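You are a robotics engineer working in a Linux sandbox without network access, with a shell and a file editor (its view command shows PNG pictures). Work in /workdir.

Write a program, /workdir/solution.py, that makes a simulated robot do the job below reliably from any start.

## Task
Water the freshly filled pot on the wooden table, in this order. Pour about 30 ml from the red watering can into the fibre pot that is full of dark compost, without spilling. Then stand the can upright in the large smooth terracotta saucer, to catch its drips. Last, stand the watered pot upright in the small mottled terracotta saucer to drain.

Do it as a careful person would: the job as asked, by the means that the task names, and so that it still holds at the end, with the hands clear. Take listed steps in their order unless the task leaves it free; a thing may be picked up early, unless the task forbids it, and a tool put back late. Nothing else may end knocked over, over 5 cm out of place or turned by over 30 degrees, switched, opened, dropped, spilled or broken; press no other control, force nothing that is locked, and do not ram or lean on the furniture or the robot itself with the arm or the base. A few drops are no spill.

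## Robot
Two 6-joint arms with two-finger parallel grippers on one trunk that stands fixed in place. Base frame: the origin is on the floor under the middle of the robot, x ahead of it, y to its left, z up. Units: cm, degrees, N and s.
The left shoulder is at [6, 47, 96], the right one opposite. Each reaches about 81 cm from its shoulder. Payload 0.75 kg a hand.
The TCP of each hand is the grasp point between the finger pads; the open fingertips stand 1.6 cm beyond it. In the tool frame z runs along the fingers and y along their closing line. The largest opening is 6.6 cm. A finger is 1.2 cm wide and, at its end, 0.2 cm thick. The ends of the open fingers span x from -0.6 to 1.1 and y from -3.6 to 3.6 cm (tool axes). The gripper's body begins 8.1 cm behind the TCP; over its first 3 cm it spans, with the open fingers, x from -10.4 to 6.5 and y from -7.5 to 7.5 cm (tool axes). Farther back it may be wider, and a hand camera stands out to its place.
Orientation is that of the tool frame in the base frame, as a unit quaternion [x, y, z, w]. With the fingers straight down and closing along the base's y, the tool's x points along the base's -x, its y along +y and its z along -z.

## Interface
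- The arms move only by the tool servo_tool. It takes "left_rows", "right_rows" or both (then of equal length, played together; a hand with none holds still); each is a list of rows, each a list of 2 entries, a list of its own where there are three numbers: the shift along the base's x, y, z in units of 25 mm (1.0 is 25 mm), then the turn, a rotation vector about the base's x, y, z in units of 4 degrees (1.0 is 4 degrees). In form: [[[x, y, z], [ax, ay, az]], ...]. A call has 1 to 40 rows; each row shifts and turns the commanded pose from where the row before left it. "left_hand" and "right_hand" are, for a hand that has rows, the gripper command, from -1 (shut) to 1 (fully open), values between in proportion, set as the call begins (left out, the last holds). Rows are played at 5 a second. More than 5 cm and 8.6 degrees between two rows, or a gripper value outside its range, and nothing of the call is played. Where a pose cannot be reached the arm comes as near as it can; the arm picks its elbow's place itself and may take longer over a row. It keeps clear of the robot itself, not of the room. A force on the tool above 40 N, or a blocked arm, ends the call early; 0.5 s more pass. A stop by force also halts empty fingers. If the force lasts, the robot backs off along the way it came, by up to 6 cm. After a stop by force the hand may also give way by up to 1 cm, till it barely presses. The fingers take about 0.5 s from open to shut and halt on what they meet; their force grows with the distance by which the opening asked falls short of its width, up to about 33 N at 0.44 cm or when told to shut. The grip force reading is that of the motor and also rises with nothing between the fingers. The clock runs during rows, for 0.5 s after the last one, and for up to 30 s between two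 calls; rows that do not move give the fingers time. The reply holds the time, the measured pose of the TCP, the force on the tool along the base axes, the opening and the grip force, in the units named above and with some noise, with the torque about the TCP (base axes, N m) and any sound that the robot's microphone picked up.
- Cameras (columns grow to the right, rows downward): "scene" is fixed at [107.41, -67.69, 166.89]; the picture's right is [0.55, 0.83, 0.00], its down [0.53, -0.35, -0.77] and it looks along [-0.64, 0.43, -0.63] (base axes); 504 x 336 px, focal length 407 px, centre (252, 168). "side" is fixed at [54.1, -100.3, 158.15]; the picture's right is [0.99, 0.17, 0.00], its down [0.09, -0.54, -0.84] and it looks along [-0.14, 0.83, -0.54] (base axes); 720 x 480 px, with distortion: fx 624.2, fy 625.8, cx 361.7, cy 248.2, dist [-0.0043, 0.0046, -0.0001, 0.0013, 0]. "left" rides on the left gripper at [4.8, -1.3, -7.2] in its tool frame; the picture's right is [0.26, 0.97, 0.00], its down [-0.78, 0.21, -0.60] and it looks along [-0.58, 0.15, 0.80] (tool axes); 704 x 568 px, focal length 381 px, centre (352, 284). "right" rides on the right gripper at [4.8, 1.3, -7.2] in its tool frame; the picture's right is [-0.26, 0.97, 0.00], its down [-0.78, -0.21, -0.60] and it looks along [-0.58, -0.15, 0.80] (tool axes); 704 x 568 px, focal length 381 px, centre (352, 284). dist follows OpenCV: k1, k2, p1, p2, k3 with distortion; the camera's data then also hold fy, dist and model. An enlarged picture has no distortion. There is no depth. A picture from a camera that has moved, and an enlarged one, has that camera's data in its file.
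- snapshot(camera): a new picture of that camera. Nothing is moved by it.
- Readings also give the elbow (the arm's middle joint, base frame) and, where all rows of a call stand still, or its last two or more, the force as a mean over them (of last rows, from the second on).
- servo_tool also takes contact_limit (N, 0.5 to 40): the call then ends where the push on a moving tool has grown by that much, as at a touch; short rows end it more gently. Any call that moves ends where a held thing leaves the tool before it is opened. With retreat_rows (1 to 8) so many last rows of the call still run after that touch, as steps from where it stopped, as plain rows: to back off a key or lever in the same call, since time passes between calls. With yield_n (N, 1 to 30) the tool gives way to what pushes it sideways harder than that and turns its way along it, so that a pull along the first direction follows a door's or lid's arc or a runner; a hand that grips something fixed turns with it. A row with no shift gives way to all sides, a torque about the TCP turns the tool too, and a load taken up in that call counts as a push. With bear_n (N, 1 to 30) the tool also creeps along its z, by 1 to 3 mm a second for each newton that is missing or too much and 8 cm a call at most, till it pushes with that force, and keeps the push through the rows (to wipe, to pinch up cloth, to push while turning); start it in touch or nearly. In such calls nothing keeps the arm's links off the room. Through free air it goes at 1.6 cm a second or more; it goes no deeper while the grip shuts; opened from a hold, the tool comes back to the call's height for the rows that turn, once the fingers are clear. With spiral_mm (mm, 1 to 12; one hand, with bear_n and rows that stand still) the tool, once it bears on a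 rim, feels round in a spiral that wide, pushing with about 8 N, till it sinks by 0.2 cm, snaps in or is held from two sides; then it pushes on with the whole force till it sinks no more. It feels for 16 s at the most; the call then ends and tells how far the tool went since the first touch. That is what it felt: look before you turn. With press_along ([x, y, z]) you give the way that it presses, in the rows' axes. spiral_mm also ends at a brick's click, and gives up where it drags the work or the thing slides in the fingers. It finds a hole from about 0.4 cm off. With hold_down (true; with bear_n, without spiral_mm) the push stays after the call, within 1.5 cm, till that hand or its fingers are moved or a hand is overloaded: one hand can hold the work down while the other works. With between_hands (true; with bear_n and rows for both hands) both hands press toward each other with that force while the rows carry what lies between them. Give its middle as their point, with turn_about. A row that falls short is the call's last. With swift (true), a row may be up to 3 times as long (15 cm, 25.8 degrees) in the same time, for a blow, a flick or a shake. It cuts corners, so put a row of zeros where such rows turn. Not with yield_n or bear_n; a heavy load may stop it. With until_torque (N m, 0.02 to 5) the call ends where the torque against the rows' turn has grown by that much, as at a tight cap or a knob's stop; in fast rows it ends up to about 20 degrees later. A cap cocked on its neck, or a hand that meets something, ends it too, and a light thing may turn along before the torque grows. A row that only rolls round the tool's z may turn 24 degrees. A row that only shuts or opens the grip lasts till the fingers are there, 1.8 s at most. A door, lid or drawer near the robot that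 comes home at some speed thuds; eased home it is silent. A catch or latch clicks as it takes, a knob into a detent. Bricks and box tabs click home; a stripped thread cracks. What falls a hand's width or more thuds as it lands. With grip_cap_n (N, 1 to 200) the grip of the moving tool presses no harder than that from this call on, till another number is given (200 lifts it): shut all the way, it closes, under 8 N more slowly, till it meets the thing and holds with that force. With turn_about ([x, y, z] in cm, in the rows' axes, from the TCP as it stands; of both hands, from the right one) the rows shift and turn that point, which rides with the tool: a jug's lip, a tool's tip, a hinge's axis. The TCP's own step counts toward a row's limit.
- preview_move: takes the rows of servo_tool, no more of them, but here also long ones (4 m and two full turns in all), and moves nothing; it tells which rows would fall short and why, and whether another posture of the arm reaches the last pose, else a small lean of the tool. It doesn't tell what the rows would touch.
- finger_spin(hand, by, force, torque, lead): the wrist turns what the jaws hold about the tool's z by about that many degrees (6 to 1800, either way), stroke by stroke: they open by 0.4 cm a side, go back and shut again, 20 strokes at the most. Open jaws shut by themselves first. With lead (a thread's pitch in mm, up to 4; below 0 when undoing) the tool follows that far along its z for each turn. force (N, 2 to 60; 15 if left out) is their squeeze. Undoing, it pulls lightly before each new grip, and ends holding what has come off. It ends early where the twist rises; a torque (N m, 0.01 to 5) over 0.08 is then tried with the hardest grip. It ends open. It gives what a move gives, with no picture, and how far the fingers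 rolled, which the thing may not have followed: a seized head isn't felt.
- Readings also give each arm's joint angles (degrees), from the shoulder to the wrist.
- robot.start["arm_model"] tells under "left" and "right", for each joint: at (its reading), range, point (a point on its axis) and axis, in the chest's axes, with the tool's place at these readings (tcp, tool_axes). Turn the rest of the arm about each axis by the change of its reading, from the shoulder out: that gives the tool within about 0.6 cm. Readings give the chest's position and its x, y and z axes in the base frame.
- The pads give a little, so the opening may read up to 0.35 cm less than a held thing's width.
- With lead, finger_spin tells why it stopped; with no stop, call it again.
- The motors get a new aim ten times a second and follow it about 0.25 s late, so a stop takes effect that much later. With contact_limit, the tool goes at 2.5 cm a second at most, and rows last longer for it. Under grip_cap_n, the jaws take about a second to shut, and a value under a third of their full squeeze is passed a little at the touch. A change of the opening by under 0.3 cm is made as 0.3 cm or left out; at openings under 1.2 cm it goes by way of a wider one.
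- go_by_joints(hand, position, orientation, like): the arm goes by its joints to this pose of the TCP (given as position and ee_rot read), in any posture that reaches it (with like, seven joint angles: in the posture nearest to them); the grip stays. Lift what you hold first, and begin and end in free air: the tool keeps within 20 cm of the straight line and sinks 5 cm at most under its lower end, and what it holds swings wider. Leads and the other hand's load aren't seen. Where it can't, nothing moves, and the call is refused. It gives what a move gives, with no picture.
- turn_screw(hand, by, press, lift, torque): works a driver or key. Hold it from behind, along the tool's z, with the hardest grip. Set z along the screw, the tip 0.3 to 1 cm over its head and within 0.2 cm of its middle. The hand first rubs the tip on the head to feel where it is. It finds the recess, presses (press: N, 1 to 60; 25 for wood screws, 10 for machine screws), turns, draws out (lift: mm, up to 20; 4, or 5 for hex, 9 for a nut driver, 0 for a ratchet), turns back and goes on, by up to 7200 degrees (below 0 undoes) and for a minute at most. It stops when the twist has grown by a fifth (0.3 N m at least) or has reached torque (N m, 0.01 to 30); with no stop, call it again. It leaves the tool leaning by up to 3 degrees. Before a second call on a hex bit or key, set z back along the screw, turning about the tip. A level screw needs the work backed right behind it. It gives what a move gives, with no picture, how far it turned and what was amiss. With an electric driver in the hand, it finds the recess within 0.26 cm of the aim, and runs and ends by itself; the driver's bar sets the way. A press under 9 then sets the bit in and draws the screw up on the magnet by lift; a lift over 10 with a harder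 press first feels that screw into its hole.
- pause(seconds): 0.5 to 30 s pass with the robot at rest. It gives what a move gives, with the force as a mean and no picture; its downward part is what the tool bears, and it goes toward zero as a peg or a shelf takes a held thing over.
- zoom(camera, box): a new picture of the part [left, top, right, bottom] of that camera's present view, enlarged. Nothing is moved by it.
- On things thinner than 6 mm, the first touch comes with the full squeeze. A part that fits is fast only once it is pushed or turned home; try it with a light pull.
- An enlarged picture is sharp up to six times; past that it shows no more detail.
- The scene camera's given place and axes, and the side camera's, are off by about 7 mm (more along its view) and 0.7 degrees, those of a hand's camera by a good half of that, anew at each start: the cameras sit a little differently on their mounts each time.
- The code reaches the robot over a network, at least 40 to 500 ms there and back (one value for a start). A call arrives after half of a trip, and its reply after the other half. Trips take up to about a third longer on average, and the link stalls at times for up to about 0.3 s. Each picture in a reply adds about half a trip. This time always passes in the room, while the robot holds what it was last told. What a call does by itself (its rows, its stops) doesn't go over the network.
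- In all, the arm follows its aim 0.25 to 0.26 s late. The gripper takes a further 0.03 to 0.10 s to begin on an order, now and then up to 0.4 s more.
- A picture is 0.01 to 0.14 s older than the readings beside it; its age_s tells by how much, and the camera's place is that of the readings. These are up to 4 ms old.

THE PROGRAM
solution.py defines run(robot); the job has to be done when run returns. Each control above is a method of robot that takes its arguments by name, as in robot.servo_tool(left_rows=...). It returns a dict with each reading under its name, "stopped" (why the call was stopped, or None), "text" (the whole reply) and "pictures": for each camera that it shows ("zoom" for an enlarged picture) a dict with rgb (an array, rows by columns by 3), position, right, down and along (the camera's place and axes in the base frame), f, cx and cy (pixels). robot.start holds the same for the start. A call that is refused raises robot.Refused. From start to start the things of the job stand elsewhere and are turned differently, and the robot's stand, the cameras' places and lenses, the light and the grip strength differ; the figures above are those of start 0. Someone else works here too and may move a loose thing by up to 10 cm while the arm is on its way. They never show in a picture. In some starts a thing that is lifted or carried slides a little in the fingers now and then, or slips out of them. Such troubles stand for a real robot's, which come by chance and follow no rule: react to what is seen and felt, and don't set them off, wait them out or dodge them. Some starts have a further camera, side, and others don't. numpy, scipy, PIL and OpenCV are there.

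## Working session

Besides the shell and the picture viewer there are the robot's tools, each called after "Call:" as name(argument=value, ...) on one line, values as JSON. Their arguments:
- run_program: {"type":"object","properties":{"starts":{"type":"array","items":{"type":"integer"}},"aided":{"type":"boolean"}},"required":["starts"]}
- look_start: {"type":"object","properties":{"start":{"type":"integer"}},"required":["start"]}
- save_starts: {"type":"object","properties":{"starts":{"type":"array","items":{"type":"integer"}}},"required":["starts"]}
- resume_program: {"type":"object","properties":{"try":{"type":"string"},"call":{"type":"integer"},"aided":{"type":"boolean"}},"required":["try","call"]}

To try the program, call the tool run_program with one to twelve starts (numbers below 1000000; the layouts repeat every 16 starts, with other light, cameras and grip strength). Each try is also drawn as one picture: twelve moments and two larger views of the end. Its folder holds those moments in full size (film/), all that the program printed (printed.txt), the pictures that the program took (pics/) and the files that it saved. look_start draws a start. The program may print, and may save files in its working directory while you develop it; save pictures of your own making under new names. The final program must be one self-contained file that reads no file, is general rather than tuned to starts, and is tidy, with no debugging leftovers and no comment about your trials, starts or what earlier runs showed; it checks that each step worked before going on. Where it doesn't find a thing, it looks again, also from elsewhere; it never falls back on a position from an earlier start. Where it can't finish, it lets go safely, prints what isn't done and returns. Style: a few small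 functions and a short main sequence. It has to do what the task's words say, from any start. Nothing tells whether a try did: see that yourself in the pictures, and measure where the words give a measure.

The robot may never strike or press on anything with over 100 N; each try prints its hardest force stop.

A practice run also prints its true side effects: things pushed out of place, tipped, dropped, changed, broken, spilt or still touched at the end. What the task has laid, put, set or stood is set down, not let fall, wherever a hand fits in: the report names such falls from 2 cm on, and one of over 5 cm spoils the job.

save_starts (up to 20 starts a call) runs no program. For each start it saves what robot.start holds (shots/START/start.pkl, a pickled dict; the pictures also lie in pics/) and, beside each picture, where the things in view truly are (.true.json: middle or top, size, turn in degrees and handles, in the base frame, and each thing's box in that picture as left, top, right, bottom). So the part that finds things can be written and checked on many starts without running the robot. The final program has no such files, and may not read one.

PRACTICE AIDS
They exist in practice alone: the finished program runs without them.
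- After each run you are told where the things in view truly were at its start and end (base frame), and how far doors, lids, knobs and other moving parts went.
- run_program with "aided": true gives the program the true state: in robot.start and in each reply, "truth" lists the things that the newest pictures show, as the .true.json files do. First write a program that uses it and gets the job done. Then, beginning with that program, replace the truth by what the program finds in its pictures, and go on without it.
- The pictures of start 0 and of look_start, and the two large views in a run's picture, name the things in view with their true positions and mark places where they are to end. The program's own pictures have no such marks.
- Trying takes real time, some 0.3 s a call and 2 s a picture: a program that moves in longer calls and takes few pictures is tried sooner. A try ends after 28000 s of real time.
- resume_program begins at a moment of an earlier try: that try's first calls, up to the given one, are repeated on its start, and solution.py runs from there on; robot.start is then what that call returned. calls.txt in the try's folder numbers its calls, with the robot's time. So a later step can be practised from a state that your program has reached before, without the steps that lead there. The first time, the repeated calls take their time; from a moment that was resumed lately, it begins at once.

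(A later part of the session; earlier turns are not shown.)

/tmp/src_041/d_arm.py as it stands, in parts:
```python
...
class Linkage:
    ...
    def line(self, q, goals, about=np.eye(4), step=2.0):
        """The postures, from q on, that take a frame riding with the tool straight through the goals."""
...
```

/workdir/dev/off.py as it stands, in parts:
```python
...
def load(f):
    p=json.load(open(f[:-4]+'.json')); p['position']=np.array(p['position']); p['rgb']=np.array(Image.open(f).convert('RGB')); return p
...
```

View /workdir/my/a.png

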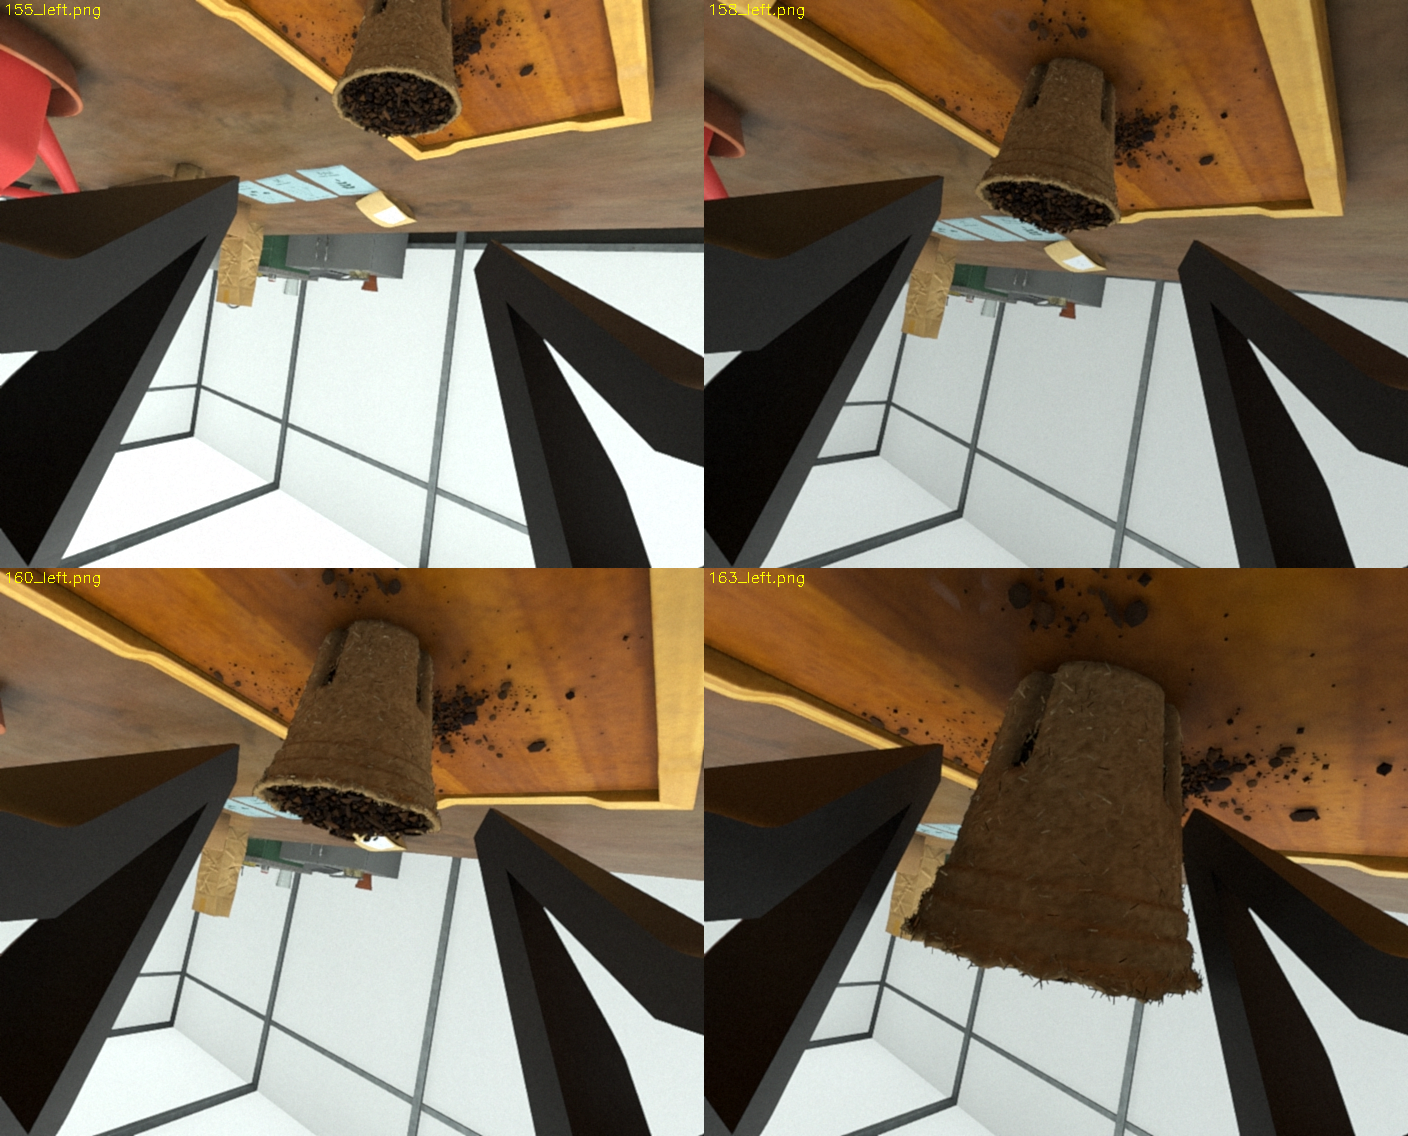

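```bash
cd /workdir && python3 - <<'E'
import cv2, json, numpy as np
d='runs/043_start700022/pics/'
ims=[]
for n in ['081','086','090','094','098','102']:
    im=cv2.imread(d+n+'_left.png'); c=json.load(open(d+n+'_left.json'))
    q=np.array([c['right'],c['down'],c['along']])@(np.array([58.7,.5,88])-c['position']); u=q[:2]/q[2]*c['f']+[c['cx'],c['cy']]
    r=int(c['f']*8/q[2]); cr=cv2.resize(cv2.getRectSubPix(im,(2*r,2*r),(float(u[0]),float(u[1]+.3*r))),(480,480),interpolation=cv2.INTER_CUBIC)
    cv2.putText(cr,n+'  bar = 1 cm',(3,14),0,.5,(0,255,255)); cv2.line(cr,(10,465),(40,465),(0,255,255),2); ims.append(cr)
cv2.imwrite('my/a.png',np.vstack([np.hstack(ims[:3]),np.hstack(ims[3:])]))
E
```

```text
(no output)
```

View /workdir/my/a.png

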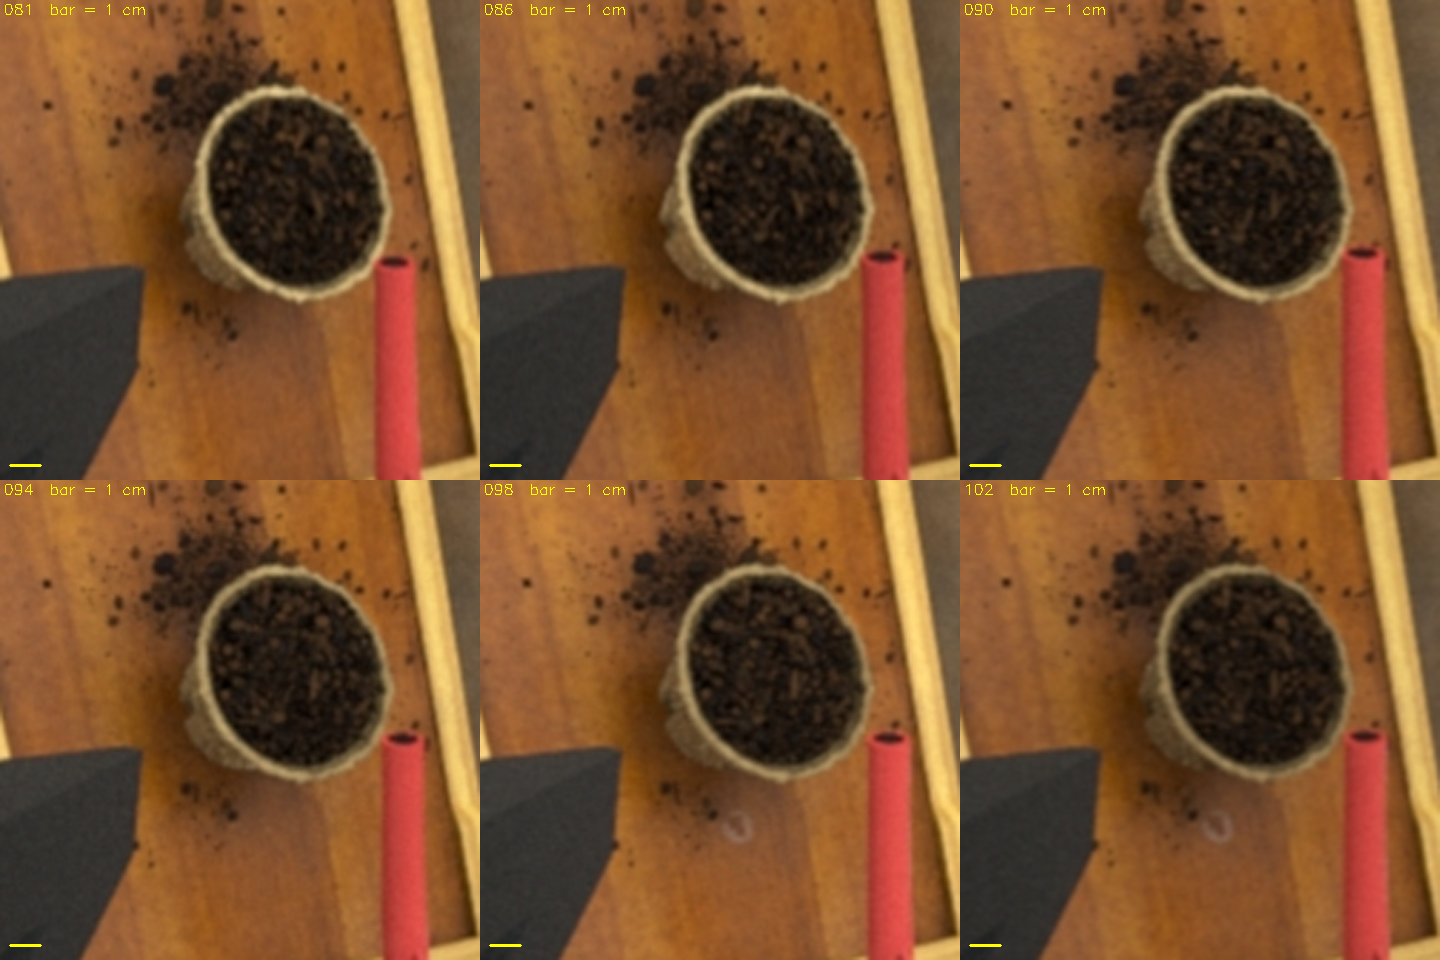

